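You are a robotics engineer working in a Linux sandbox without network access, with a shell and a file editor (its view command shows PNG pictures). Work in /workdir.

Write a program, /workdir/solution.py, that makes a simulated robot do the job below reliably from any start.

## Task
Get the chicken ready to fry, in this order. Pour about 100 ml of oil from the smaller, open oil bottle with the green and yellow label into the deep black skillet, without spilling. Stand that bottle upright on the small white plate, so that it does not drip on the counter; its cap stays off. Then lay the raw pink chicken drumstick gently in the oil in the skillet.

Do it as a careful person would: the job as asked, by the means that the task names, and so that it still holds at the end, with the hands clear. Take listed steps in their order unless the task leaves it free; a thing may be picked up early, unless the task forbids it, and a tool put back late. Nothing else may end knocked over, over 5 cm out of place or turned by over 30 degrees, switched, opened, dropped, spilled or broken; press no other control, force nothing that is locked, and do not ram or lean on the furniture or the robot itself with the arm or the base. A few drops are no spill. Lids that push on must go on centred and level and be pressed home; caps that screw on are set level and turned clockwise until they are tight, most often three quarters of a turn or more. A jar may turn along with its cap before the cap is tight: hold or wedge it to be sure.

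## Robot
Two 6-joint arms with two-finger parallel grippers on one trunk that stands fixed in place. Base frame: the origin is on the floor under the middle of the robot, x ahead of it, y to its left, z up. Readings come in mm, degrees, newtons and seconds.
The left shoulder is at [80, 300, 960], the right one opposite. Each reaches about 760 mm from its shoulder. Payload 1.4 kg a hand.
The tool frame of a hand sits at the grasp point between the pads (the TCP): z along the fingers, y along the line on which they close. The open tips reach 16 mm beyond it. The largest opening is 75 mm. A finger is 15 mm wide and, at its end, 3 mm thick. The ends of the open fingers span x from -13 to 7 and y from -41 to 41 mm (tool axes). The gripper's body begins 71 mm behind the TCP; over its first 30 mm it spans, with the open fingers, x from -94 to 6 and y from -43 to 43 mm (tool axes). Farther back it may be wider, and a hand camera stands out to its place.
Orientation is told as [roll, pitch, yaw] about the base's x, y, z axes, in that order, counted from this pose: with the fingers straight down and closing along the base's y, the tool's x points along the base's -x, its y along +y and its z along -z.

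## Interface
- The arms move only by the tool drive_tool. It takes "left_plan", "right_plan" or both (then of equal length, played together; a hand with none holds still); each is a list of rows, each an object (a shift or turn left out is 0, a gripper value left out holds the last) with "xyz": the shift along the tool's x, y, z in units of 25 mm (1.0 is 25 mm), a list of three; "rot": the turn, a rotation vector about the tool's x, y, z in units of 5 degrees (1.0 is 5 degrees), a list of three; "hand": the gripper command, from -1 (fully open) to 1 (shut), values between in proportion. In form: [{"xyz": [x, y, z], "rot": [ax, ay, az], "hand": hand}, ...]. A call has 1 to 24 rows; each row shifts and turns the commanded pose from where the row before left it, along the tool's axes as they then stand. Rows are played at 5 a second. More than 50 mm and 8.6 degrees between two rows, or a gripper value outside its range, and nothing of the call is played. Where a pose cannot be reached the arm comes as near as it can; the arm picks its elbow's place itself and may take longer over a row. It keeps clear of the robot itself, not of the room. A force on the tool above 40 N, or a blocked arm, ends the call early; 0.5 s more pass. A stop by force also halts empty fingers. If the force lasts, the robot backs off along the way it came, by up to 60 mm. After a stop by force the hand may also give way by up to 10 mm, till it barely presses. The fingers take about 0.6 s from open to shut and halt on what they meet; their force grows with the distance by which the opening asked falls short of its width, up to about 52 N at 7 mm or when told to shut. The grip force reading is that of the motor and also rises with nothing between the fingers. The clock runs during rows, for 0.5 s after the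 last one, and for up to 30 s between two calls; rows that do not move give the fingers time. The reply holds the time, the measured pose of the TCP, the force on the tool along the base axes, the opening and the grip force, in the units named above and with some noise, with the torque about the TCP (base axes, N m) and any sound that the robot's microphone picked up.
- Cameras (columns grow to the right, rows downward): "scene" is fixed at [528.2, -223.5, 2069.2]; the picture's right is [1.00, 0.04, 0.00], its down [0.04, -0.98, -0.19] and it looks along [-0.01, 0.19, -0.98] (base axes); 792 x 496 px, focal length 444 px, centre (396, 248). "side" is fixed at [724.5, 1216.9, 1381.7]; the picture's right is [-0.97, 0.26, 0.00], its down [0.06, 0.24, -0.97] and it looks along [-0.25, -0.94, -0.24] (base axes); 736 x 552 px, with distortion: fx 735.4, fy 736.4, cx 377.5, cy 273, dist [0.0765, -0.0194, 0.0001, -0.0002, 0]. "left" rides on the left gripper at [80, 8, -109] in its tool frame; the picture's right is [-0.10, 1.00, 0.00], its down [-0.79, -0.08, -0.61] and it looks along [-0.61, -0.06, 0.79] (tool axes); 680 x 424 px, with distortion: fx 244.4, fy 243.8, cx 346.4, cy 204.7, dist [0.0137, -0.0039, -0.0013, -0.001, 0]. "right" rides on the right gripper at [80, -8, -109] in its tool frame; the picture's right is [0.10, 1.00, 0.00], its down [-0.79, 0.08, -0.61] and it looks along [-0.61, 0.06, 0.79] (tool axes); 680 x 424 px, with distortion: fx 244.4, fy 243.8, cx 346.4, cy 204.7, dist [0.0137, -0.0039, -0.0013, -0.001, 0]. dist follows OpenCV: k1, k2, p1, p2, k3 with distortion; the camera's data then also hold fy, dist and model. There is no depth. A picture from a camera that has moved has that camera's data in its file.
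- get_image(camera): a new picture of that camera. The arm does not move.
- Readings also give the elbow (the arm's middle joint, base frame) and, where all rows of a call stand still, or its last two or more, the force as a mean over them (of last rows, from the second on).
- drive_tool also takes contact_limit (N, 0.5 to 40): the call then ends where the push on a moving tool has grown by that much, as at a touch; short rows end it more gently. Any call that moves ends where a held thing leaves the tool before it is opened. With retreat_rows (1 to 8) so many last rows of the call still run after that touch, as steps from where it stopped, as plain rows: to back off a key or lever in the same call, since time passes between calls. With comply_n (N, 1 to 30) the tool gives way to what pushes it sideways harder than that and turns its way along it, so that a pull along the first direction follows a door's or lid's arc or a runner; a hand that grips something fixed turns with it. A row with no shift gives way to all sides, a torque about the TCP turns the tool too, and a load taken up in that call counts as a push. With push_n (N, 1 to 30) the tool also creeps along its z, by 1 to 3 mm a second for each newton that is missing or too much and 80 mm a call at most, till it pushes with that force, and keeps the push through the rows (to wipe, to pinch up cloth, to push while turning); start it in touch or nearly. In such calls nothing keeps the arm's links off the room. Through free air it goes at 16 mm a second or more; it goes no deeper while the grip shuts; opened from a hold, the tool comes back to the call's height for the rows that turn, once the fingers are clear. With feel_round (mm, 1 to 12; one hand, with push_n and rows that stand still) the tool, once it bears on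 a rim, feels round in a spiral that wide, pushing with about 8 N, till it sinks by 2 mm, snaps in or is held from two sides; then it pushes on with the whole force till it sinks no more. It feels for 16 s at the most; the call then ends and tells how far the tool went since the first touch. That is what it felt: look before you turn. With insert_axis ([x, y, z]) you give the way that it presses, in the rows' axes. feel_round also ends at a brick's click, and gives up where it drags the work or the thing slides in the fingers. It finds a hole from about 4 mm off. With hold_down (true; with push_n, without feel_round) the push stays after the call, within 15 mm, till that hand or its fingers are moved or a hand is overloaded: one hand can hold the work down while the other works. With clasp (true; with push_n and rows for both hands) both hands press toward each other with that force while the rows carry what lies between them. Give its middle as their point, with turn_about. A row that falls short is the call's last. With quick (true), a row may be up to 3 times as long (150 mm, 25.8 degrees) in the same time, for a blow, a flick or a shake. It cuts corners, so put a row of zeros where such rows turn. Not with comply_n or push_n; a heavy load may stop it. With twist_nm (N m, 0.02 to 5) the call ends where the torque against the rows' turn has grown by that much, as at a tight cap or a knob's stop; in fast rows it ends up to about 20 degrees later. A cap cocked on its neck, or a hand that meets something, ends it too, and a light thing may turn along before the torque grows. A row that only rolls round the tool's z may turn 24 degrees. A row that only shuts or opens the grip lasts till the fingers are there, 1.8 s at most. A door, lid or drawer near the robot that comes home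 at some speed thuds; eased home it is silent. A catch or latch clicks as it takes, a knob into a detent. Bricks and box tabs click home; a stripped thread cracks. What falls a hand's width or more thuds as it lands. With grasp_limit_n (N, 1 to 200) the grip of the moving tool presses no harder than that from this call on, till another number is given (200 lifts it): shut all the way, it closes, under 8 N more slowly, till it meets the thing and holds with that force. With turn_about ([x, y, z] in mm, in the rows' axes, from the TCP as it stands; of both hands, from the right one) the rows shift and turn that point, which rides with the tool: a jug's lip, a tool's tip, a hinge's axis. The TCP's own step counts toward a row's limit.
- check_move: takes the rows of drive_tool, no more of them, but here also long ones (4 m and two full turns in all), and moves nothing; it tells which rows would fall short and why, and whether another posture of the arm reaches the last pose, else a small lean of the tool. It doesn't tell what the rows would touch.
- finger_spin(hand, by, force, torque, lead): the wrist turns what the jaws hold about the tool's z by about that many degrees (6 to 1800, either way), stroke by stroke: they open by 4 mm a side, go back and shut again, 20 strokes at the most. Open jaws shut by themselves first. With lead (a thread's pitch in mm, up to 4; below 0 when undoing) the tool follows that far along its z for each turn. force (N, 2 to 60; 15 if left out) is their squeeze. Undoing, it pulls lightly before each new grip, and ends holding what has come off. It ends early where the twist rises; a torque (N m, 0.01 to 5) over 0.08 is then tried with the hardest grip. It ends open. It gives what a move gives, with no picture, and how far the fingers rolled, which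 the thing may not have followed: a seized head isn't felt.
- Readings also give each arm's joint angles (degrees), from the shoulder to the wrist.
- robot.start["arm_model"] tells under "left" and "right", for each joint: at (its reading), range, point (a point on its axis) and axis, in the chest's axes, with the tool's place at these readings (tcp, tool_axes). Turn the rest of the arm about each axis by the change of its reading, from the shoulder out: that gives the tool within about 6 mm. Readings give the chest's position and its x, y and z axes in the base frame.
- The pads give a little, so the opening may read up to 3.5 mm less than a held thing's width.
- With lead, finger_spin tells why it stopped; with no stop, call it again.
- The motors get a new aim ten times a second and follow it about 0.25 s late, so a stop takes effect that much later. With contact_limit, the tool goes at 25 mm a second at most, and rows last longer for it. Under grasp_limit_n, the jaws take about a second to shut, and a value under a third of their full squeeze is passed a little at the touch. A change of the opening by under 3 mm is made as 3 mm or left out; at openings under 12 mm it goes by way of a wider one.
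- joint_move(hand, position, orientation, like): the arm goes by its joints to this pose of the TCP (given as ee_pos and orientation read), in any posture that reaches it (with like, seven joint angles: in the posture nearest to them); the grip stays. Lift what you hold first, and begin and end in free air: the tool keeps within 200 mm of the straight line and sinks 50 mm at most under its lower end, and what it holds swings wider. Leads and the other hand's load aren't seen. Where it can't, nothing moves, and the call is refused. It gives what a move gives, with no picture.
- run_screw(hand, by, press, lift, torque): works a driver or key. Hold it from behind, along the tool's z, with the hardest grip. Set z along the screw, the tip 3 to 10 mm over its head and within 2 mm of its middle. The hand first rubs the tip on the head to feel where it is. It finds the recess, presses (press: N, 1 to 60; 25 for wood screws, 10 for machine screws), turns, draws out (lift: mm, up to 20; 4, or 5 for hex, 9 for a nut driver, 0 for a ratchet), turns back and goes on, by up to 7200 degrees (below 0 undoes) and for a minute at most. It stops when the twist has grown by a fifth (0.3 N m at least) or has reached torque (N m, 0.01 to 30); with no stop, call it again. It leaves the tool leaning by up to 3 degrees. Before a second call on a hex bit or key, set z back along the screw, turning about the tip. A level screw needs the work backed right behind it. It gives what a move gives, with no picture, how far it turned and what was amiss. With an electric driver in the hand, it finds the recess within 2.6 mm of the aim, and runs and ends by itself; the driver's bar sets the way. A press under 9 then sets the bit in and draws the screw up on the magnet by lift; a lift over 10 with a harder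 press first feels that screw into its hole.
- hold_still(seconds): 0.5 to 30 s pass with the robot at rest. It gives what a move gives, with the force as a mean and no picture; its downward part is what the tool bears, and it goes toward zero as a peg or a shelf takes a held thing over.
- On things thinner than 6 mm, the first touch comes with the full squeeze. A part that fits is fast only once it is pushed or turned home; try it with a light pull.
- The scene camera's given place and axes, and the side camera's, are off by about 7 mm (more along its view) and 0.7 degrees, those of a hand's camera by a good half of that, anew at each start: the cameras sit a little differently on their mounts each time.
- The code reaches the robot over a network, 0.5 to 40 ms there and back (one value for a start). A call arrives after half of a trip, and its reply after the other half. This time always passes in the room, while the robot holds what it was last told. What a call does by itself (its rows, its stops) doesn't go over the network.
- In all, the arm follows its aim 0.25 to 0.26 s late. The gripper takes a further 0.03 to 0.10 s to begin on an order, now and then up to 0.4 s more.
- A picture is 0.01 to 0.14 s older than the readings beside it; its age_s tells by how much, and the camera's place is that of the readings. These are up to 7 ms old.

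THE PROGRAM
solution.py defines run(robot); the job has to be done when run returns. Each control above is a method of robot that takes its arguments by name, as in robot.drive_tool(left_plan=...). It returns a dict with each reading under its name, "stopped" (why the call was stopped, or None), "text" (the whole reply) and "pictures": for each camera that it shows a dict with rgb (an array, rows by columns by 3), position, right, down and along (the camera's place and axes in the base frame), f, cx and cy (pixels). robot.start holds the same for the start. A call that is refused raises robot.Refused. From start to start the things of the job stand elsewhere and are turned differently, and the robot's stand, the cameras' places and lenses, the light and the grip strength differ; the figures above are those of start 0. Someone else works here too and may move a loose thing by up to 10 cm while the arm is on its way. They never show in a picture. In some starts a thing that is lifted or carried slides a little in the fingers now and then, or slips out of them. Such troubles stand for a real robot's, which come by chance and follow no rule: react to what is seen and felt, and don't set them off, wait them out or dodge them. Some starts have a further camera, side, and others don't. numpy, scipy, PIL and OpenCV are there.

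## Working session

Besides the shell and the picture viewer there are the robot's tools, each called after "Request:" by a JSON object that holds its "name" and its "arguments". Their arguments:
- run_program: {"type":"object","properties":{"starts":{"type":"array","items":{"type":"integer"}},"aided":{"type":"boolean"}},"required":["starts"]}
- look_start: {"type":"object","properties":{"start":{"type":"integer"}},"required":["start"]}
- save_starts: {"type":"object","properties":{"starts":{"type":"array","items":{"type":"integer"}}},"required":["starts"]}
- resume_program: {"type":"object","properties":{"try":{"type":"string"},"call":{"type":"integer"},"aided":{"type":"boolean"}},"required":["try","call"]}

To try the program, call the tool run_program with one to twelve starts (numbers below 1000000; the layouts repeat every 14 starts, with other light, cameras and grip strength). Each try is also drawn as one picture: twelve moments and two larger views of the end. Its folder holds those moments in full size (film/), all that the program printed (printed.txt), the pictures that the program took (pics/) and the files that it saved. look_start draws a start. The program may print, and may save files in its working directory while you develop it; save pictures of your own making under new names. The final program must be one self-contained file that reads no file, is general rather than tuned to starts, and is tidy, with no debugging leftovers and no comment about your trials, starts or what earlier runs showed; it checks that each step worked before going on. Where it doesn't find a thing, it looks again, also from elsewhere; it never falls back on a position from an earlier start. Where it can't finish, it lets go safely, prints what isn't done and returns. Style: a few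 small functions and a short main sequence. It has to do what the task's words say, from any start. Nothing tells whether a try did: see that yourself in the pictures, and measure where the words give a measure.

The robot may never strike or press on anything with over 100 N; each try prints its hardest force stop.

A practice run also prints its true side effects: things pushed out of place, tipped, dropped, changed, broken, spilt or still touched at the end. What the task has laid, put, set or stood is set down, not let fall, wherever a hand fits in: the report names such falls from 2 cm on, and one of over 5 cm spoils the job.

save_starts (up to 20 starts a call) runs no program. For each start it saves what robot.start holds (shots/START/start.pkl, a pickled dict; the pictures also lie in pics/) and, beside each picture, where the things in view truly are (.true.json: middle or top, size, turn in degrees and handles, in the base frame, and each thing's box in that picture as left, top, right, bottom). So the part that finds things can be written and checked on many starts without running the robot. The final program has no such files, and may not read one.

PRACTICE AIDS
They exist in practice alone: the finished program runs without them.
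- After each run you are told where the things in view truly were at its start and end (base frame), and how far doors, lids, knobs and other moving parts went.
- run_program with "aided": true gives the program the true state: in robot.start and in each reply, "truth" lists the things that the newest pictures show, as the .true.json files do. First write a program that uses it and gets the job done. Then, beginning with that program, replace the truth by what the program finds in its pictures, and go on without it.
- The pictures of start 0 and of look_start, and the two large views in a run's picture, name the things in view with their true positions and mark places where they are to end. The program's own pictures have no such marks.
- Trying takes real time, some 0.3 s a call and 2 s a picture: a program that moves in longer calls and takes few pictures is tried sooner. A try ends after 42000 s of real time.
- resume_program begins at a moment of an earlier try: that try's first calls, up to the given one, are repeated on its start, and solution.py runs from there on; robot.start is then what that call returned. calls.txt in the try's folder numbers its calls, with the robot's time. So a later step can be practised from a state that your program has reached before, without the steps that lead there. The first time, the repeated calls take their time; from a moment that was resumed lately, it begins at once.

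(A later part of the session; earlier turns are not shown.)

```bash
cd /workdir; cat src/c_close.py src/d_arm.py
```

```text
# ---------------------------------------------------------------- measuring with a hand camera

def fit_edges(view, edges, spread, reaches):
    """Fit the parameters of a model whose edges(parameters) are points on its edges and points just further along them.

    The parameters start at zero and are expected within their spread. Also gives the share of edges that were met.
    """
    fitted = np.zeros(len(spread))
    for reach in reaches:
        on, further = map(view.project, edges(fitted))
        across, steps = unit(further - on)[:, ::-1] * (1, -1), np.arange(-reach - 2, reach + 2.1, 0.25)
        strips = np.sqrt(view.colours(on[:, None] + across[:, None] * steps[:, None]))
        rise = ndimage.gaussian_filter1d(strips, 3, axis=1, order=1, mode="nearest")
        strength = np.nan_to_num(np.linalg.norm(rise - 0.6 * rise.mean(axis=2, keepdims=True), axis=2))
        best = np.argmax(strength * np.exp(-(steps / (1.3 * reach)) ** 4), axis=1)
        clear = strength[np.arange(len(best)), best] > 0.035
        seen = on + across * steps[best, None]

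        def misses(parameters):
            return np.r_[((view.project(edges(parameters)[0]) - seen) * across).sum(axis=1)[clear], parameters / spread / 2]

        fit = optimize.least_squares(misses, fitted, loss="cauchy", f_scale=reach / 4)
        fitted = fit.x
    return fitted, (np.abs(fit.fun[:clear.sum()]) < 1).sum() / len(clear)


def camera_shift(view, pose):
    """How far the hand camera sits from its given place, in tool axes, judged by the open fingers; None if unclear."""
    lines = np.array([np.linspace(*edge, 11) * (1, side, 1) for edge in FINGER_EDGES for side in (-1, 1)])
    outline = np.array([np.vstack(lines[:, :-1]), np.vstack(lines[:, 1:])])

    def fit(guess):
        shift, met = fit_edges(view, lambda shift: pose[0] + (outline - guess - shift) @ pose[1].T, np.full(3, 4.0), (12, 5, 2))
        return met, guess + shift

    fits = [fit(np.array([up, aside, up])) for up in (-4, 0, 4) for aside in (-5, 0, 5)]
    met, shift = max(fits, key=lambda fit: fit[0])
    log("camera", met * 100, shift)  #dbg
    return shift if met > 0.6 else None


def guess_bottle(view, expected, axis):
    """Places that the bottle's foot may have: the expected one, and others from its green band or one side of it."""
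    yield expected
    red, green, blue = np.moveaxis(cv2.GaussianBlur(view.rgb, (0, 0), 1), 2, 0)
    labels, _ = ndimage.label(ndimage.binary_closing(green > 1.15 * np.maximum(red, blue) + 6, iterations=3))
    level = unit(np.cross(axis, expected - view.place))
    ahead, far = np.cross(level, axis), np.linalg.norm(np.cross(axis, expected - view.place))
    for label in 1 + np.flatnonzero(np.bincount(labels.ravel())[1:] > 300):
        rays = view.rays(np.argwhere(labels == label)[:, ::-1])
        low, high = np.percentile(np.arctan2(rays @ level, rays @ ahead), (0.5, 99.5))
        rise = np.tan(np.arcsin(np.percentile(rays @ axis, (15, 85)))).mean()
        half = np.arcsin(BOTTLE_RADIUS / far)
        for one, other in ((low, high), (low, low + 2 * half), (high - 2 * half, high)):
            middle, distance = (one + other) / 2, BOTTLE_RADIUS / np.sin((other - one) / 2 + 1e-6)
            foot = (view.place + distance * (np.cos(middle) * ahead + np.sin(middle) * level)
                    + axis * (rise * (distance - 0.85 * BOTTLE_RADIUS) - (LABEL_FOOT + GREEN_TOP) / 2))
            if np.linalg.norm(foot - expected) < 150:
                yield foot


def fit_bottle(view, guess, axis, sides_up_to, squash, reaches):
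    """Share of the label's edges that were met, and the bottle's foot and axis."""
    def placed(change):
        leaning = turn(change[3:]) @ axis
        return guess + change[:3] + GREEN_TOP * (axis - leaning), leaning

    def edges(change):
        foot, up = placed(change)
        side = np.cross(up, view.place - foot)
        frame = np.array([np.cross(unit(side), up), unit(side) * squash, up])
        grazing = np.degrees(np.arccos(min(1, BOTTLE_RADIUS / np.linalg.norm(side))))
        flank = np.array(list(itertools.product((-grazing, grazing), np.arange(LABEL_FOOT + 2, sides_up_to - 2, 2))))
        arcs = np.array(list(itertools.product(np.arange(-54, 55, 4), (LABEL_FOOT, GREEN_TOP, LABEL_TOP))))
        angle, height = np.vstack([flank, arcs]).T
        on = BOTTLE_RADIUS * circle(angle) + np.outer(height, Z)
        along = np.vstack([np.tile(Z, (len(flank), 1)), circle(arcs[:, 0] + 90)])
        return foot + on @ frame, foot + (on + along) @ frame

    change, met = fit_edges(view, edges, np.array([20, 20, 20, 5, 5, 5.0]), reaches)
    return met, placed(change)


def measure_bottle(view, expected, axis, sides_up_to=LABEL_TOP, squash=1):
    """Foot and axis of the bottle from the edges of its green and yellow label, or None."""
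    best = 0.55, None
    for reaches, guess in itertools.product([(12, 6, 3, 2), (5, 3, 2)], guess_bottle(view, expected, axis)):
        best = max(best, fit_bottle(view, guess, axis, sides_up_to, squash, reaches), key=lambda fit: fit[0])
        if best[0] > 0.8:
            break
    log("met", best[0] * 100)  #dbg
    return best[1]


def bore(height):
    """Inner radius of the bottle."""
    return np.interp(height, *BOTTLE_BORE)


def oil_volume(level_at):
    """Millilitres in the tilted bottle under a surface that is seen level_at(height) above its axis."""
    heights = np.arange(BOTTLE_BORE[0][0] + 0.5, BOTTLE_HEIGHT)[:, None]
    radius = bore(heights)
    share = np.clip(level_at(heights) / radius, -1, 1)
    areas = radius ** 2 * (np.pi - np.arccos(share) + share * np.sqrt(1 - share ** 2))
    return GAUGE_GAIN * areas.sum(axis=0) / 1000


def measure_oil(view, foot, axis):
    """Read the oil line on the tilted bottle's near wall, on both sides of the label, with the camera below that line.

    The arm misreads its tilt, so for each error in TILT_ERRORS this gives how clear the line is, the millilitres
    under it and its height over the bottle's lip.
    """
    up = unit(Z - axis[2] * axis)
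    near = np.cross(axis, up) * np.sign(np.cross(axis, up) @ (view.place - foot))
    levels, slopes, score = np.arange(-29, 29, 0.1), np.tan(np.radians(TILT_ERRORS) - np.arcsin(axis[2])), 0
    for heights, weight in ((np.arange(10, LABEL_FOOT - 2), 0.25), (np.arange(LABEL_TOP + 3, 170), 0.75)):
        depth = np.sqrt(np.maximum(bore(heights)[:, None] ** 2 - levels ** 2, 0))
        wall = foot + heights[:, None, None] * axis + levels[:, None] * up + depth[..., None] * near
        red, green, blue = np.moveaxis(view.colours(view.project(wall)), 2, 0)
        amber = np.clip((red + green - 2 * blue) / (red + green + 15), 0, 0.6)
        without_glare = np.maximum(amber, ndimage.grey_closing(np.nan_to_num(amber), (1, 60)))
        edges = np.nan_to_num(-ndimage.gaussian_filter1d(without_glare, 7, axis=1, order=1, mode="nearest"))
        share = weight / max(np.isfinite(amber[:, len(levels) // 2]).sum(), 8)
        score += share * sum(np.interp(levels + slopes[:, None] * (height - LABEL_TOP), levels, edge, 0, 0)
                             for height, edge in zip(heights, edges))

    def level_at(height):
        return levels[score.argmax(axis=1)] + slopes * (height - LABEL_TOP)

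    return score.max(axis=1), oil_volume(level_at), level_at(BOTTLE_HEIGHT) + bore(BOTTLE_HEIGHT)


def fit_meat(view, guess, yaw):
    """Share of the egg-shaped meat's outline that was met, leaving out the side toward the bone, and the meat's middle."""
    frame = turn(Z * yaw) * MEAT_RADII

    def edges(change):
        eye = np.linalg.solve(frame, view.place - guess - change)
        side = unit(np.cross(eye, X))
        ring = circle(np.arange(60, 306, 5)) @ [np.cross(side, unit(eye)), side, eye]
        outline = guess + change + (eye / (eye @ eye) + ring * np.sqrt(abs(1 - 1 / (eye @ eye)))) @ frame.T
        return outline[:-1], outline[1:]

    change, met = fit_edges(view, edges, np.full(3, 20.0), (16, 8, 4, 3))
    return met, guess + change


def measure_meat(view, expected, yaw, within):
    """Middle of the drumstick's meat, if it shows so near to where it is expected."""
    offsets = itertools.product(np.linspace(-0.6, 0.6, 5) * within, repeat=2)
    fits = [fit_meat(view, expected + view.axes[:, :2] @ offset, yaw) for offset in offsets]
    fits = [(met, place) for met, place in fits if np.linalg.norm(place - expected) < within]
    log("meat met", sorted([round(m * 100) for m, _ in fits])[-6:])  #dbg
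    return max([(0.55, None)] + fits, key=lambda fit: fit[0])[1]


# ---------------------------------------------------------------- the arms

# Joints: base yaw, shoulder, elbow and wrist pitch (each from the line of the link before), wrist yaw, roll.
JOINT_LOW, JOINT_HIGH = np.array([[-140, -84, 22, -85, -85, -114], [140, 114, 158, 85, 85, 114]])
SHOULDER_OUT, UPPER_ARM, FOREARM, WRIST_LINK = 20, 264, 252.2, 74
WRIST_TO_TCP = np.array([44, 0, 166.3])
TUCKED = np.array([10, -58, 116, 47, 0, 0])
LOOKS = ([(TUCKED + (outward, 0, 0, 0, 0, 0), ("scene", "scene")) for outward in (0, 50, -30)]
         + [(np.array([outward, -10, 58, 80, 0, 90]), ("left", "right")) for outward in (0, -25, 40)])

# Balls (x, y, z, radius) in tool axes that cover the open hand; the first FINGER_BALLS are the fingers' ends.
HAND_BALLS = np.array([(x, y * sign, z, radius) for x, y, z, radius in
                       [(-1, 39, 9, 7), (-6, 42, -10, 12), (-5, 50, -35, 12), (-32, 42, -35, 12),
                        (-5, 54, -62, 14), (-40, 48, -65, 16), (-78, 42, -70, 16), (-10, 20, -75, 18)]
                       for sign in (-1, 1)]
                      + [(-76, 0, -92, 20), (-44, 0, -110, 33), (-44, 0, -140, 33), (-44, 0, -170, 42),
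                         (86, 0, -126, 21), (55, 0, -126, 13), (25, 0, -126, 13)], float)
FINGER_BALLS = 4
BALL_RADII = np.r_[HAND_BALLS[:, 3], 36, 38, 36, 36, 36, 45]


def segment_distance(points, start, end):
    along = np.clip((points - start) @ (end - start) / np.sum((end - start) ** 2), 0, 1)
    return np.linalg.norm(points - start - along[..., None] * (end - start), axis=-1)


def eased(count):
    return (1 - np.cos(np.pi * np.arange(1, count + 1) / count)) / 2


class Arm:
    """One arm. Its soft joints leave the pose that is read apart from the aim that was commanded."""

    def __init__(self, robot, name):
        self.robot, self.name = robot, name
        self.side = 1 if name == "left" else -1
        self.base = SHOULDER * (1, self.side, 1) - SHOULDER_OUT * X
        self.camera_shift = None
        self.read(robot.start)
        self.aim = self.pose

    def read(self, reply):
        self.place = np.array(reply[self.name + "_ee_pos"])
        self.axes = Rotation.from_euler("xyz", reply[self.name + "_orientation"], degrees=True).as_matrix() @ FINGERS_DOWN
        self.pose = self.place, self.axes
        self.opening = reply[self.name + "_grip_width"]

    def joints_for(self, places, axes):
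        """Joint angles for any number of poses; a pose beyond reach gets an elbow below its range."""
        wrist = places - axes @ WRIST_TO_TCP - self.base
        yaw = np.arctan2(wrist[..., 1], wrist[..., 0])
        out = circle(np.degrees(yaw))
        ahead, aside = (np.einsum("...i,...ij->...j", v, axes) for v in (out, np.cross(Z, out)))
        pitch = (np.arctan2(ahead[..., 2], axes[..., 2, 2]) + 1) % (2 * np.pi) - 1
        reach = apart(wrist, 0) - SHOULDER_OUT - WRIST_LINK * np.sin(pitch)
        rise = wrist[..., 2] - WRIST_LINK * np.cos(pitch)
        cosine = (reach ** 2 + rise ** 2 - UPPER_ARM ** 2 - FOREARM ** 2) / (2 * UPPER_ARM * FOREARM)
        elbow = np.arccos(np.clip(cosine, -1, 1)) - np.maximum(cosine - 1, 0)
        shoulder = np.arctan2(reach, rise) - np.arctan2(FOREARM * np.sin(elbow), UPPER_ARM + FOREARM * np.cos(elbow))
        return np.degrees(np.stack([yaw, shoulder, elbow, pitch - shoulder - elbow,
                                    np.arcsin(np.clip(-aside[..., 2], -1, 1)), np.arctan2(aside[..., 0], aside[..., 1])], -1))

    def posture(self, joints):
        """TCP places, tool axes and the middles of the covering balls for rows of joint angles."""
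        yaw, pitches = joints[:, 0], np.cumsum(joints[:, 1:4], axis=1)
        upper, fore, link = (Rotation.from_euler("ZY", np.c_[yaw, p], degrees=True).as_matrix() for p in pitches.T)
        axes = link @ Rotation.from_euler("XZ", joints[:, 4:], degrees=True).as_matrix()
        elbow = self.base + SHOULDER_OUT * circle(yaw) + upper @ Z * UPPER_ARM
        wrist = elbow + fore @ Z * FOREARM + link @ Z * WRIST_LINK
        places = wrist + axes @ WRIST_TO_TCP
        hand = places[:, None] + HAND_BALLS[:, :3] @ axes.transpose(0, 2, 1)
        links = [wrist - link @ X * 55] + [elbow + fore @ (Z * FOREARM * t - X * 15) for t in np.linspace(1, 0, 5)]
        return places, axes, np.concatenate([hand, np.stack(links, axis=1)], axis=1)

    def drawn_in(self, place, axes, elbow=JOINT_LOW[2] - 5):
        """The pose, brought as much nearer as leaves the elbow bent: a stretched arm misreads forces and may lock."""
        places = place - np.outer(range(300), circle(heading(place - self.base)))
        return places[np.argmax(self.joints_for(places, axes)[:, 2] > elbow)], axes

    def balls(self):
        return self.posture(self.joints_for(*self.pose)[None])[2][0]

    def look(self):
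        view = View(self.robot.get_image(camera=self.name)["pictures"][self.name])
        if self.camera_shift is None and self.opening > 74:
            self.camera_shift = camera_shift(view, self.pose)
        if self.camera_shift is not None:
            view.place += self.axes @ self.camera_shift
        return view

    def wait(self, seconds):
        self.read(self.robot.hold_still(seconds=seconds))

    def drive(self, rows, aim, **options):
        reply = self.robot.drive_tool(**{self.name + "_plan": rows}, **options)
        self.read(reply)
        self.aim = self.pose if reply["stopped"] else aim
        if reply["stopped"]:
            raise Again(reply["stopped"])

    def command(self, aims, check=None):
        """Play these aims; check, if given, is called after every hand's breadth of the way."""
        rows, last = [], self.aim
        for count, (place, axes) in enumerate(itertools.starmap(self.drawn_in, aims), 1):
            rows.append({"xyz": ((place - last[0]) @ last[1] / 25).tolist(),
                         "rot": (turn_vector(last[1].T @ axes) / 5).tolist()})
            last = place, axes
            if len(rows) == 24 or count == len(aims) or (check and np.linalg.norm(place - self.aim[0]) > 110):
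                self.drive(rows, last)
                rows = []
                if check:
                    check()

    def glide(self, place, axes, speed=120, check=None):
        """Take the aim to a pose, on an arc round the arm's base, at no more than speed mm a second."""
        start, start_axes = self.aim
        sweep = heading(place - self.base) - heading(start - self.base)
        shift = turn(-Z * sweep) @ (place - self.base) - (start - self.base)
        twist = turn_vector(turn(-Z * sweep) @ axes @ start_axes.T)
        rows = max(8 * np.linalg.norm(place - start), 27 * (np.linalg.norm(twist) + abs(sweep))) / speed
        self.command([(self.base + turn(Z * sweep * t) @ (start - self.base + shift * t),
                       turn(Z * sweep * t) @ turn(twist * t) @ start_axes) for t in eased(int(rows) + 1)], check)

    def move(self, place, axes, speed=120, within=None, check=None):
        """Bring the pose that is read to the one given, making up for the sag; with within, correct it that closely."""
        for _ in range(4):
            self.glide(self.aim[0] + place - self.place, self.aim[1] @ self.axes.T @ axes, speed, check)
            if within is None or (np.linalg.norm(place - self.place) < within
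                                  and np.linalg.norm(turn_vector(axes @ self.axes.T)) < 1 + within / 8):
                return
            if np.linalg.norm(self.aim[0] - self.place) > 90:
                raise Again(f"the {self.name} arm does not follow")

    def close(self, force):
        self.drive([{"hand": 1}] + [{}] * 4, self.aim, grasp_limit_n=force)

    def open(self):
        self.drive([{"hand": -1}, {}], self.aim)


class Room:
    """Where the things are, as the scene camera last showed them, and how near the arms come to them."""

    def __init__(self, robot):
        self.robot = robot
        self.arms = [Arm(robot, "right"), Arm(robot, "left")]
        first = View(robot.start["pictures"]["scene"])
        self.seen = {name: thing for name, find in FINDERS.items() if (thing := find(first))}
        self.shift = np.zeros(3)

    def __getitem__(self, name):
        """The place of a thing, corrected by what a hand has last learnt about the scene camera's error."""
        return self.seen[name].place + self.shift

    def view(self, camera="scene"):
        return View(self.robot.get_image(camera=camera)["pictures"][camera])

    def watch(self, *names):
        """Look again, and begin the step anew if one of these things shows up elsewhere."""
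        view, moved = self.view(), []
        for name in names:
            thing = FINDERS[name](view, self.seen[name].place)
            log("watch", name, thing and thing.place - self.seen[name].place)  #dbg
            if thing and apart(thing.place, self.seen[name].place) > 18:
                self.seen[name] = thing
                moved.append(name)
        if moved:
            raise Again(f"the {' and the '.join(moved)} moved")

    def clearance(self, arm, joints, floor=40, reaching=None):
        """For rows of joint angles, the least gap between the arm and all but what its fingers are reaching for."""
        balls = arm.posture(joints)[2]
        other = next(a for a in self.arms if a is not arm).balls()[FINGER_BALLS::2]
        elbow = balls[:, -1:]
        own = np.min([np.linalg.norm(balls - arm.base - (elbow - arm.base) * t, axis=2) for t in (-0.15, 0, 0.3, 0.6)], axis=0)
        own[:, len(HAND_BALLS):] = np.inf
        ground = balls[..., 2] - COUNTER_Z - floor
        if reaching:
            ground[:, :2 * FINGER_BALLS] = np.inf
        gaps = [ground, own - 35, apart(balls, X * -20) - 40,
                (np.linalg.norm(balls[:, :, None] - other, axis=3) - BALL_RADII[FINGER_BALLS::2]).min(axis=2) - 20]
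        if "skillet" in self.seen:
            skillet, handle = self["skillet"], self.seen["skillet"].way
            section = np.stack([apart(balls, skillet), balls[..., 2] - COUNTER_Z], axis=-1)
            wall = np.array([[SKILLET_FLOOR_RADIUS, 0], [SKILLET_RADIUS, SKILLET_HEIGHT]])
            gaps += [segment_distance(section, *wall),
                     segment_distance(balls, skillet + 140 * handle + 60 * Z, skillet + 320 * handle + 84 * Z) - 13]
        if "bottle" in self.seen and reaching != "bottle":
            gaps.append(segment_distance(balls, self["bottle"], self["bottle"] + 210 * Z) - BOTTLE_RADIUS)
        return (np.min(gaps, axis=0) - BALL_RADII).min(axis=1)

    def ease(self, arm, courses, **options):
        """For each list of poses, how much room it leaves to the things around and the joints' ends; under 0 is none."""
        places, axes = (np.array([[pose[i] for pose in course] for course in courses]) for i in (0, 1))
        joints = arm.joints_for(places, axes).reshape(-1, 6)
        slack = 2 * np.minimum(joints - JOINT_LOW, JOINT_HIGH - joints).min(axis=1)
        slack += 10 * (slack > 0)
        return np.minimum(slack, self.clearance(arm, joints, **options)).reshape(len(courses), -1).min(axis=1)

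    def route(self, arm, goal):
        """Rows of joint angles that lead to the goal, straight or bowed so as to keep clear of things."""
        start = arm.joints_for(*arm.pose)
        low, high = np.minimum(JOINT_LOW, start), np.maximum(JOINT_HIGH, start)

        def bowed(bow, t):
            return np.clip(start + np.outer(t, goal - start) + np.outer(4 * t * (1 - t), bow), low, high)

        def cost(bow):
            joints = bowed(bow, np.linspace(0, 1, 24))
            behind = np.abs(arm.joints_for(*arm.posture(joints)[:2]) - joints).max() > 1
            return (np.maximum(45 - self.clearance(arm, joints, floor), 0) ** 2).sum() + bow @ bow / 4 + 1e6 * behind

        floor = min(40, (arm.balls()[:, 2] - BALL_RADII).min() - COUNTER_Z - 15)
        bows = np.random.default_rng(0).normal(size=(120, 6)) * np.linspace(0, 25, 120)[:, None]
        bow = min(bows, key=cost)
        for count in itertools.count(2):
            joints = bowed(bow, np.r_[0, eased(count)])
            places, axes, _ = arm.posture(joints)
            if (np.linalg.norm(np.diff(places, axis=0), axis=1).max() < 35
                    and np.linalg.norm(turn_vector(axes[1:] @ axes[:-1].transpose(0, 2, 1)), axis=1).max() < 7):
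                gaps = self.clearance(arm, joints, floor)
                if gaps.min() < min(0, gaps[0] - 3):
                    raise Again(f"no clear way for the {arm.name} arm")
                return list(zip(places, axes))

    def travel(self, arm, goal, check=None):
        """Take the empty hand to these joint angles."""
        poses = self.route(arm, goal)
        arm.glide(*poses[0])
        arm.command(poses[1:], check)
        if np.linalg.norm(poses[-1][0] - arm.place) > 25:
            arm.aim = arm.pose
            raise Again(f"the {arm.name} arm did not arrive")

    def park(self, posture=TUCKED):
        """Take both arms to this posture of the left one, by default out of the scene camera's way."""
        for arm in sorted(self.arms, key=lambda arm: -apart(arm.place, arm.base)):
            goal = posture * (arm.side, 1, 1, 1, arm.side, arm.side)
            if arm.place[2] < COUNTER_Z + 80:
                arm.move(arm.place * (X + Y) + Z * (COUNTER_Z + 95), arm.axes)
            if np.abs(arm.joints_for(*arm.pose) - goal).max() > 6:
                self.travel(arm, goal)

    def survey(self, *names):
        """Find these things afresh, if need be with the arms turned elsewhere and through the hands' cameras."""
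        missing = list(names)
        for posture, cameras in LOOKS:
            self.park(posture)
            for view in map(self.view, cameras):
                found = {name: thing for name in missing if (thing := FINDERS[name](view))}
                self.seen.update(found)
                missing = [name for name in missing if name not in found]
                if not missing:
                    return
        raise Unfinished(f"cannot find the {' and the '.join(missing)}")
```

```bash
cd /workdir; cat src/e_job.py
```

```text
# ---------------------------------------------------------------- steps that both things share

def attempt(step, times=7):
    for _ in range(times):
        try:
            return step()
        except Again as trouble:
            print(f"{step.__name__}: {trouble}")
    raise Unfinished(f"{step.__name__} failed {times} times")


def choose(room, arm, options, course, liking, plenty=30, **clearance):
    """The option whose course(*option), a list of poses, is roomy and best liked."""
    ease = room.ease(arm, [course(*option) for option in options], **clearance)
    if ease.max() <= 0:
        raise Unfinished(f"the {arm.name} arm has no room for the {course.__name__}")
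    merit = np.where(ease > 0, np.minimum(ease, plenty) + [liking(*option) for option in options] + ease / 100, -np.inf)
    log(course.__name__, arm.name, options[np.argmax(merit)], ease[np.argmax(merit)])  #dbg
    return options[np.argmax(merit)]


def set_down(arm, place, axes):
    """Let the counter take over what the hand holds, which is to touch down near this pose."""
    arm.move(place + 18 * Z, axes, speed=70, within=5)
    arm.glide(place - 4 * Z, axes, speed=25)
    for _ in range(14):
        height = arm.place[2]
        log("down", arm.place - place, arm.aim[0] - place)  #dbg
        if height - arm.aim[0][2] > 12:
            break
        arm.glide(arm.aim[0] - 5 * Z, axes, speed=20)
        if height - arm.place[2] < 2 and arm.place[2] - arm.aim[0][2] > 7:
            break
    else:
        raise Again("nothing bears the load")
    arm.glide(arm.place - 2 * Z, arm.axes, speed=30)


class Errand:
    """The handling of one thing. Its kinds give the grip's force and the openings that mean a hold."""

    def __init__(self, room):
        self.room = room
        self.arm = self.taken_at = None
        self.slide = 0
        self.detours = itertools.cycle((0, 1, -1))

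    def holding(self):
        if self.taken_at is None:
            return False
        self.arm.close(self.FORCE)
        log("holding", self.arm.opening, self.arm.place)  #dbg
        return self.OPENINGS[0] < self.arm.opening < self.OPENINGS[1]

    def grip(self):
        self.taken_at, self.slide = self.arm.pose, 0
        if not self.holding():
            raise Again("the fingers missed")
        self.taken_at = self.arm.pose

    def pick_up(self):
        if not self.holding():
            self.withdraw()
            self.take()
        self.lift()

    def let_go(self):
        self.taken_at = None
        self.arm.open()

    def withdraw(self):
        if self.arm:
            self.let_go()
            self.back_off()
            self.arm = None
        self.room.park()

    def put_back(self):
        if self.holding():
            place, axes = self.taken_at
            if apart(place, self.arm.place) > 40:
                self.lift()
                self.arm.move(*self.in_reach(place * (X + Y) + Z * self.arm.place[2], axes), within=10)
            set_down(self.arm, place + self.slide * Z, axes)
        self.withdraw()

    def in_reach(self, place, axes):
        return self.arm.drawn_in(place + self.SAG * Z, axes, JOINT_LOW[2] + 8)[0] - self.SAG * Z, axes


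# ---------------------------------------------------------------- the oil

GRIP_HEIGHT, GRIP_DIP, STAND_OFF, CARRY_LIFT, SLIDE_LIMIT = 109, 20, 105, 110, 14
NEAR_LIP, STREAM_HEAD, AFTERFLOW = -11, 5, 1.5
BOTTLE_IN_HAND = hand_axes(0, GRIP_DIP).T @ Z
PALM_EDGE = np.array([6, 0, -59.0])


def level_way(axes):
    return unit(axes[:, 2] * (X + Y))


def choose_side_grip(room, arm, foot, slack=(0,), liked_swing=0):
    """The spot and the tool axes with which to hold an upright bottle whose foot is at, or slack short of, foot."""
    out = heading(foot - arm.base)

    def approach(swing, short):
        grip = foot - short * circle(out) + GRIP_HEIGHT * Z
        return [(grip - back * circle(out + swing) + up * Z, hand_axes(out + swing, GRIP_DIP))
                for back, up in [(STAND_OFF, 25), (60, 8), (30, 8), (0, 8), (0, Oil.SAG + 5)]]

    swing, short = choose(room, arm, list(itertools.product(range(-60, 61, 5), slack)), approach,
                          lambda swing, short: -abs(swing - liked_swing) / 6 - short / 2, floor=5, reaching="bottle")
    return foot - short * circle(out), hand_axes(out + swing, GRIP_DIP)


class Gauge:
    """Follows the oil through one tipping of the bottle.

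    Head is the oil's height over the lip, poured the millilitres gone, and flow the millilitres gone per reading.
    """

    def __init__(self, poured):
        self.readings = []
        self.earlier = self.poured = poured
        self.head, self.flow = NEAR_LIP, 0

    def add(self, reading):
        self.readings.append(reading)
        readings = np.array(self.readings)
        _, amounts, heads = readings[..., readings[:, 0].sum(axis=0).argmax()].T
        first = ndimage.median_filter(amounts * (heads > NEAR_LIP), 5, mode="constant").max()
        self.poured = self.earlier + max(0, first - amounts[-3:].mean())
        self.flow = -np.polyfit(range(5), np.pad(amounts, (4, 0), "edge")[-5:], 1)[0]
        self.head = heads[-1]
        log("fill", amounts[-1], self.head, TILT_ERRORS[readings[:, 0].sum(axis=0).argmax()], reading[0].max() * 1000, first, self.poured)  #dbg


class Oil(Errand):
    """The bottle's part of the job."""
    FORCE, OPENINGS, SAG = 16, (55, 72), 25

    def __init__(self, room):
        super().__init__(room)
        self.gauge = Gauge(0)

    def face(self, foot, axes):
        """Look at the standing bottle: its foot as the arm reads it, and the hand's pose square round its body."""
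        seen = measure_bottle(self.arm.look(), foot, Z)
        if seen is None or seen[1][2] < np.cos(np.radians(12)):
            raise Again("the hand camera shows no upright bottle")
        foot, axis = seen
        log("face", foot, axis * 100, self.arm.place, self.arm.camera_shift)  #dbg
        return foot, (foot + GRIP_HEIGHT * axis, turn(np.degrees(np.cross(Z, axis))) @ axes)

    def take(self):
        room = self.room
        room.survey("skillet", "plate", "bottle")
        arm = min(room.arms, key=lambda arm: max(apart(room[name], arm.base) for name in ("bottle", "plate")))
        foot, axes = choose_side_grip(room, arm, room["bottle"], liked_swing=20 * next(self.detours))
        way = level_way(axes)
        room.travel(arm, arm.joints_for(foot + Z * (GRIP_HEIGHT + 35) - way * STAND_OFF, axes),
                    lambda: room.watch("bottle", "skillet"))
        self.arm = arm
        first, (place, square) = self.face(foot, axes)
        if apart(first, foot) > 55:
            raise Again("the bottle is not where it stood")
        for back in (60, 36, 34, 32, 30):
            arm.move(place - way * back, square, speed=70, within=3)
            foot, (place, square) = self.face(first, axes)
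            if apart(foot, first) > 20:
                raise Again("the bottle moved")
            if back < 40 and abs((place - arm.place) @ square[:, 1]) < 1:
                break
        arm.move(place - way * 4, square, speed=35, within=3)
        self.level, self.counter_z = turn(-Z * heading(way)) @ square, foot[2]
        self.grip()
        room.shift = (foot - room.seen.pop("bottle").place) * (X + Y)

    def upright(self, axes):
        return turn(Z * heading(axes[:, 2])) @ self.level

    def lift(self):
        arm = self.arm
        away = unit((arm.place - self.room["skillet"]) * (X + Y))
        place = arm.place * (X + Y) + 10 * away + Z * (self.counter_z + GRIP_HEIGHT + CARRY_LIFT)
        arm.move(*self.in_reach(place + self.slide * Z, self.upright(arm.axes)), speed=80, within=10)
        self.held()

    def held(self):
        """A picture of the bottle in the hand, its foot and its axis; notes how far it has slid in the fingers.

        With its label out of sight it is taken to have slid down to its shoulder.
        """
        arm = self.arm
        for _ in range(3):
            axis, across, view = arm.axes @ BOTTLE_IN_HAND, arm.axes[:, 1], arm.look()
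            view.rgb[round(view.project(arm.place + arm.axes @ PALM_EDGE)[1]):] = np.nan
            squash = (arm.opening + 2.5) / 2 / BOTTLE_RADIUS
            seen = measure_bottle(view, arm.place - GRIP_HEIGHT * axis, axis, GRIP_HEIGHT - 12, squash)
            log("held", seen and ((seen[0] + GRIP_HEIGHT * seen[1] - arm.place) @ arm.axes, seen[1] @ arm.axes * 100, np.degrees(np.arccos(seen[1][2]))), arm.opening, arm.place)  #dbg
            if seen:
                break
        foot, axis = seen or (arm.place - BOTTLE_SHOULDER * axis, axis)
        self.slide = (arm.place - foot) @ axis - GRIP_HEIGHT
        return view, foot - across * ((foot - arm.place) @ across), unit(axis - across * (axis @ across))

    def has_slid(self):
        return abs(self.slide) > SLIDE_LIMIT

    def read_gauge(self):
        for _ in range(4):
            view, foot, axis = self.held()
            if self.has_slid():
                break
            reading = measure_oil(view, foot, axis)
            if reading[0].max() > 0.004:
                return self.gauge.add(reading)
        raise Again("cannot see the oil in the bottle")

    def plan_pour(self):
        """The hand's pose for each tilt, with the mouth coming down over the skillet and the camera under the oil line."""
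        skillet = self.room["skillet"]

        def pose(tilt, side, swing, short, height):
            yaw = heading(skillet - self.arm.base) + swing
            toward = side * circle(yaw + 90)
            place = skillet - toward * (BOTTLE_HEIGHT - GRIP_HEIGHT + 15) - circle(yaw) * short
            place = place + Z * np.interp(tilt, (35, 75), (GRIP_HEIGHT + CARRY_LIFT, height))
            axes = turn(np.cross(Z, toward) * tilt) @ hand_axes(yaw - 12.5 * side + 3.3 * self.arm.side, GRIP_DIP)
            return self.in_reach(place, axes) if tilt < 60 else (place, axes)

        def pouring(*option):
            poses = [pose(tilt, *option) for tilt in (0, 35, 68, 75, 85, 100)]
            return poses + [(place + self.SAG * Z, axes) for place, axes in poses[::2]]

        def liking(side, swing, short, height):
            carry = apart(pose(0, side, swing, short, height)[0], self.arm.place)
            return -abs(swing) / 12 - short / 5 - height / 2.5 - carry / 50

        options = list(itertools.product((1, -1), range(-50, 51, 10), (0, 20, 40, 60), range(150, 201, 10)))
        option = choose(self.room, self.arm, options, pouring, liking, plenty=22, floor=25)
        return lambda tilt: (pose(tilt, *option)[0] + Z * (self.counter_z - COUNTER_Z), pose(tilt, *option)[1])

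    def tip(self, by, speed=30):
        """Tip further without making up for the sag, which would jolt the oil."""
        (place, axes), before, after = self.arm.aim, self.tilted(self.tilt), self.tilted(self.tilt + by)
        self.tilt += by
        if self.tilt > 115:
            raise Unfinished("the oil does not run")
        self.arm.glide(place + after[0] - before[0], axes @ before[1].T @ after[1], speed)

    def bring_to_lip(self):
        """Tip the bottle till the oil rests just under its lip, and gauge it there."""
        steady = 0
        while steady < 3:
            self.tip(np.clip((NEAR_LIP / 2 - self.gauge.head) / 3, 0, 4))
            self.arm.wait(1)
            self.read_gauge()
            steady = steady + 1 if self.gauge.head > NEAR_LIP else 0

    def let_run(self):
        """Keep a thin stream going, and cut it off so that what still runs out makes up the measure."""
        gauge = self.gauge
        while True:
            self.tip(np.clip((STREAM_HEAD - gauge.head) / 3, 0.25, 3) if gauge.flow < 12 else 0, speed=45)
            self.read_gauge()
            if gauge.poured + AFTERFLOW * (gauge.flow + gauge.head) > OIL_ML:
                return self.tip(-7, speed=70)

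    def pour(self):
        if self.has_slid():
            self.put_back()
        self.pick_up()
        if self.has_slid():
            raise Again("the bottle has slid in the fingers")
        self.tilted, self.gauge = self.plan_pour(), Gauge(self.gauge.poured)
        self.arm.move(*self.tilted(0), within=10)
        self.room.watch("skillet")
        try:
            for self.tilt in (35, 67):
                self.arm.move(*self.tilted(self.tilt), within=10)
            self.bring_to_lip()
            while self.gauge.poured < OIL_ML - NEAR_ENOUGH_ML:
                self.room.watch("skillet")
                self.let_run()
                self.bring_to_lip()
        finally:
            for tilt in (67, 35, 0):
                self.arm.move(*self.tilted(min(tilt, self.tilt)))
        print(f"Poured about {self.gauge.poured:.0f} ml.")

    def stands_on_plate(self):
        self.withdraw()
        self.room.survey("bottle", "plate")
        log("bottle off centre", self.room["bottle"] - self.room["plate"])  #dbg
        return apart(self.room["bottle"], self.room["plate"]) < PLATE_RADIUS - BOTTLE_RADIUS - 10

    def stand_on_plate(self):
        if not self.holding() and self.stands_on_plate():
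            return
        self.pick_up()
        if self.has_slid():
            self.lift()
        room, arm = self.room, self.arm
        spot, axes = choose_side_grip(room, arm, room["plate"] + PLATE_FLOOR * Z, (0, 10, 20))
        arm.move(*self.in_reach(spot * (X + Y) + Z * arm.place[2], self.upright(axes)), within=10,
                 check=lambda: room.watch("plate", "skillet"))
        _, foot, axis = self.held()
        righting = turn(np.degrees(np.cross(axis, self.upright(axes) @ BOTTLE_IN_HAND)))
        spot = spot + Z * (self.counter_z - COUNTER_Z)
        set_down(arm, spot + righting @ (arm.place - foot), righting @ arm.axes)
        self.let_go()
        _, (place, square) = self.face(spot, axes)
        arm.move(arm.place + square[:, 1] * ((place - arm.place) @ square[:, 1]), arm.axes)
        if not self.stands_on_plate():
            raise Again("the bottle does not stand on the plate")

    def back_off(self):
        arm = self.arm
        self.room.seen.setdefault("bottle", Thing(arm.place * (X + Y) + COUNTER_Z * Z - self.room.shift))
        arm.move(arm.place - level_way(arm.axes) * 40 + Z * 4, arm.axes, speed=40)
        arm.move(arm.place - level_way(arm.axes) * 55 + Z * 25, arm.axes)


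# ---------------------------------------------------------------- the chicken

MEAT_LIFT, BALANCE = 100, 12
RIM_ROOM, FINGER_PLAY, FINGERTIP = 55, 9, 16
FAR_LOOK, NEAR_LOOK = np.array([[-25, 0, -95], [-30, 0, -45]])


def meat_axes(yaw, dip, lean):
    return turn(circle(yaw) * lean) @ hand_axes(yaw, dip)


class Chicken(Errand):
    """The drumstick's part of the job."""
    FORCE, OPENINGS, SAG = 12, (25, 62), 0

    def __init__(self, room):
        super().__init__(room)
        self.laid = False

    def plan_laying(self, arm, dip, lean, bone):
        """The roomiest pose at which the drumstick, with its bone turned so far from the hand's yaw, lies in the skillet."""
        skillet, poses, merits = self.room["skillet"], [], []
        out = heading(skillet - arm.base)
        for swing in range(-90, 91, 15):
            axes = meat_axes(out + swing, dip, lean)
            for ahead, aside in itertools.product(range(-60, 61, 15), (-30, 0, 30)):
                place = skillet + turn(Z * out) @ [ahead, aside, DRUMSTICK_MIDDLE]
                ends = apart(place + np.outer((-50, 82), circle(out + swing + bone)), skillet).max()
                if ends < SKILLET_FLOOR_RADIUS - 10:
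                    poses.append((place, axes))
                    merits.append(SKILLET_FLOOR_RADIUS + 5 - ends)
        ease = self.room.ease(arm, [[(place + Z * up, axes) for up in (0, 25, 50, 75)] for place, axes in poses],
                              floor=0, reaching="drumstick")
        merits = np.minimum(ease, merits) + np.array(merits) / 20
        return merits.max(), poses[np.argmax(merits)]

    def plan_grip(self):
        room = self.room
        yaw = heading(room.seen["drumstick"].way)
        place = room["drumstick"] + DRUMSTICK_MIDDLE * Z + BALANCE * circle(yaw)
        options = list(itertools.product(range(35, 91, 5), (0, -12, 12, -24, 24), (0, -20, 20, 180, 160, 200)))
        grips, liked_lean = [], 12 * next(self.detours)
        for arm in room.arms:
            ease = room.ease(arm, [[(place + shift, axes) for shift in (0, axes @ NEAR_LOOK, axes @ FAR_LOOK, 70 * Z)]
                                   for axes in (meat_axes(yaw - bone, dip, lean) for dip, lean, bone in options)],
                             floor=20, reaching="drumstick")
            grips += [(min(e, 25) - abs(lean - liked_lean) / 2 + dip / 20 - 25 * (bone % 180 > 0), e, arm, (dip, lean, bone))
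                      for e, (dip, lean, bone) in zip(ease, options) if e > 0]
        best = None
        for merit, ease, arm, option in sorted(grips, key=lambda grip: -grip[0]):
            if best and merit < best[0]:
                break
            laying = self.plan_laying(arm, *option)[0]
            merit -= max(0, min(ease, 25) - laying)
            if laying > 0 and (best is None or merit > best[0]):
                best = merit, arm, option
        if best is None:
            raise Unfinished("no arm can bring the drumstick to the skillet")
        return best[1:]

    def sight(self, expected, yaw, within):
        """The middle of the drumstick's meat as the arm reads it."""
        meat = measure_meat(self.arm.look(), expected, yaw, within)
        if meat is None:
            raise Again("the hand camera does not show the drumstick where it lay")
        log("sight", meat - expected, yaw)  #dbg
        return meat

    def nudge(self, place, way, axes):
        """Push the drumstick that way with the shut fingertips, which stay about as high as the tray's rim."""
        arm, contact = self.arm, place - axes[:, 2] * FINGERTIP - way * MEAT_RADII[1] + 7 * Z
        arm.close(self.FORCE)
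        arm.move(contact + 20 * Z, axes, speed=60, within=4)
        log("nudge over", arm.place - contact)  #dbg
        arm.move(contact, axes, speed=30)
        log("nudge down", arm.place - contact)  #dbg
        arm.glide(arm.aim[0] + 32 * way, arm.aim[1], speed=25)
        log("nudge end", arm.place - contact)  #dbg
        arm.move(contact + 20 * way + 30 * Z, axes, speed=60)

    def take(self):
        room = self.room
        room.survey("skillet", "drumstick")
        arm, self.hold = self.plan_grip()
        log("meat grip", arm.name, self.hold)  #dbg
        dip, lean, bone = self.hold
        meat, yaw = room["drumstick"] + DRUMSTICK_MIDDLE * Z, heading(room.seen["drumstick"].way)
        axes = meat_axes(yaw - bone, dip, lean)
        room.travel(arm, arm.joints_for(meat + axes @ FAR_LOOK, axes), lambda: room.watch("skillet", "drumstick"))
        self.arm = arm
        meat = self.sight(meat, yaw, within=50)
        arm.move(meat + BALANCE * circle(yaw) + axes @ NEAR_LOOK, axes, speed=80, within=6)
        meat = self.sight(meat, yaw, within=22)
        room.shift = (meat - room.seen["drumstick"].place) * (X + Y)
        log("shift", room.shift)  #dbg
        place = meat + BALANCE * circle(yaw)
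        gap, outward = measure_rim(arm.look(), place, yaw)
        if gap < RIM_ROOM - FINGER_PLAY:
            self.nudge((meat + place) / 2, -outward, axes)
            raise Again("the drumstick lay too near the tray's rim for a finger to pass")
        place = place - max(0, RIM_ROOM - gap) * outward + Z * (2 + abs(lean) / 4)
        arm.move(place + 14 * Z, axes, speed=60, within=5)
        arm.move(place, axes, speed=40)
        self.grip()

    def lift(self):
        place = self.arm.place * (X + Y) + Z * (self.taken_at[0][2] + MEAT_LIFT)
        self.arm.move(*self.in_reach(place, self.arm.axes), speed=80, within=8)

    def lies_in_oil(self):
        self.withdraw()
        self.room.survey("skillet", "drumstick")
        log("drumstick off centre", self.room["drumstick"] - self.room["skillet"])  #dbg
        return apart(self.room["drumstick"], self.room["skillet"]) < SKILLET_FLOOR_RADIUS - 15

    def lay(self):
        if not self.holding() and self.lies_in_oil():
            if self.laid:
                return
            raise Unfinished("it fell into the skillet instead of being laid there")
        self.pick_up()
        ease, (place, axes) = self.plan_laying(self.arm, *self.hold)
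        log("laying ease", ease)  #dbg
        if ease < -5:
            self.put_back()
            raise Again("the skillet is out of reach with this grip")
        place = place * (X + Y) + Z * self.taken_at[0][2]
        self.arm.move(place + Z * MEAT_LIFT, axes, within=6)
        self.room.watch("skillet")
        log("over", place); self.arm.look()  #dbg
        if not self.holding():
            raise Again("the drumstick is not in the fingers")
        try:
            set_down(self.arm, place, axes)
        except Again:
            self.put_back()
            raise
        self.laid = True
        if not self.lies_in_oil():
            raise Again("the drumstick does not lie in the skillet")

    def back_off(self):
        arm = self.arm
        if arm.place[2] < COUNTER_Z + MEAT_LIFT:
            arm.move(arm.place * (X + Y) + Z * (COUNTER_Z + DRUMSTICK_MIDDLE + MEAT_LIFT), arm.axes, speed=70)


def run(robot):
    room = Room(robot)
    oil, chicken = Oil(room), Chicken(room)
    steps = [("pour the oil", oil.pour), ("stand the bottle on the plate", oil.stand_on_plate),
             ("lay the drumstick in the oil", chicken.lay)]
    try:
        while steps:
            attempt(steps[0][1])
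            del steps[0]
    except (Unfinished, robot.Refused) as trouble:
        print(f"Not done: {', '.join(name for name, _ in steps)} ({trouble}).")
        for errand in (oil, chicken):
            try:
                attempt(errand.put_back)
            except (Unfinished, robot.Refused) as trouble:
                print(f"The hand is not clear ({trouble}).")
```

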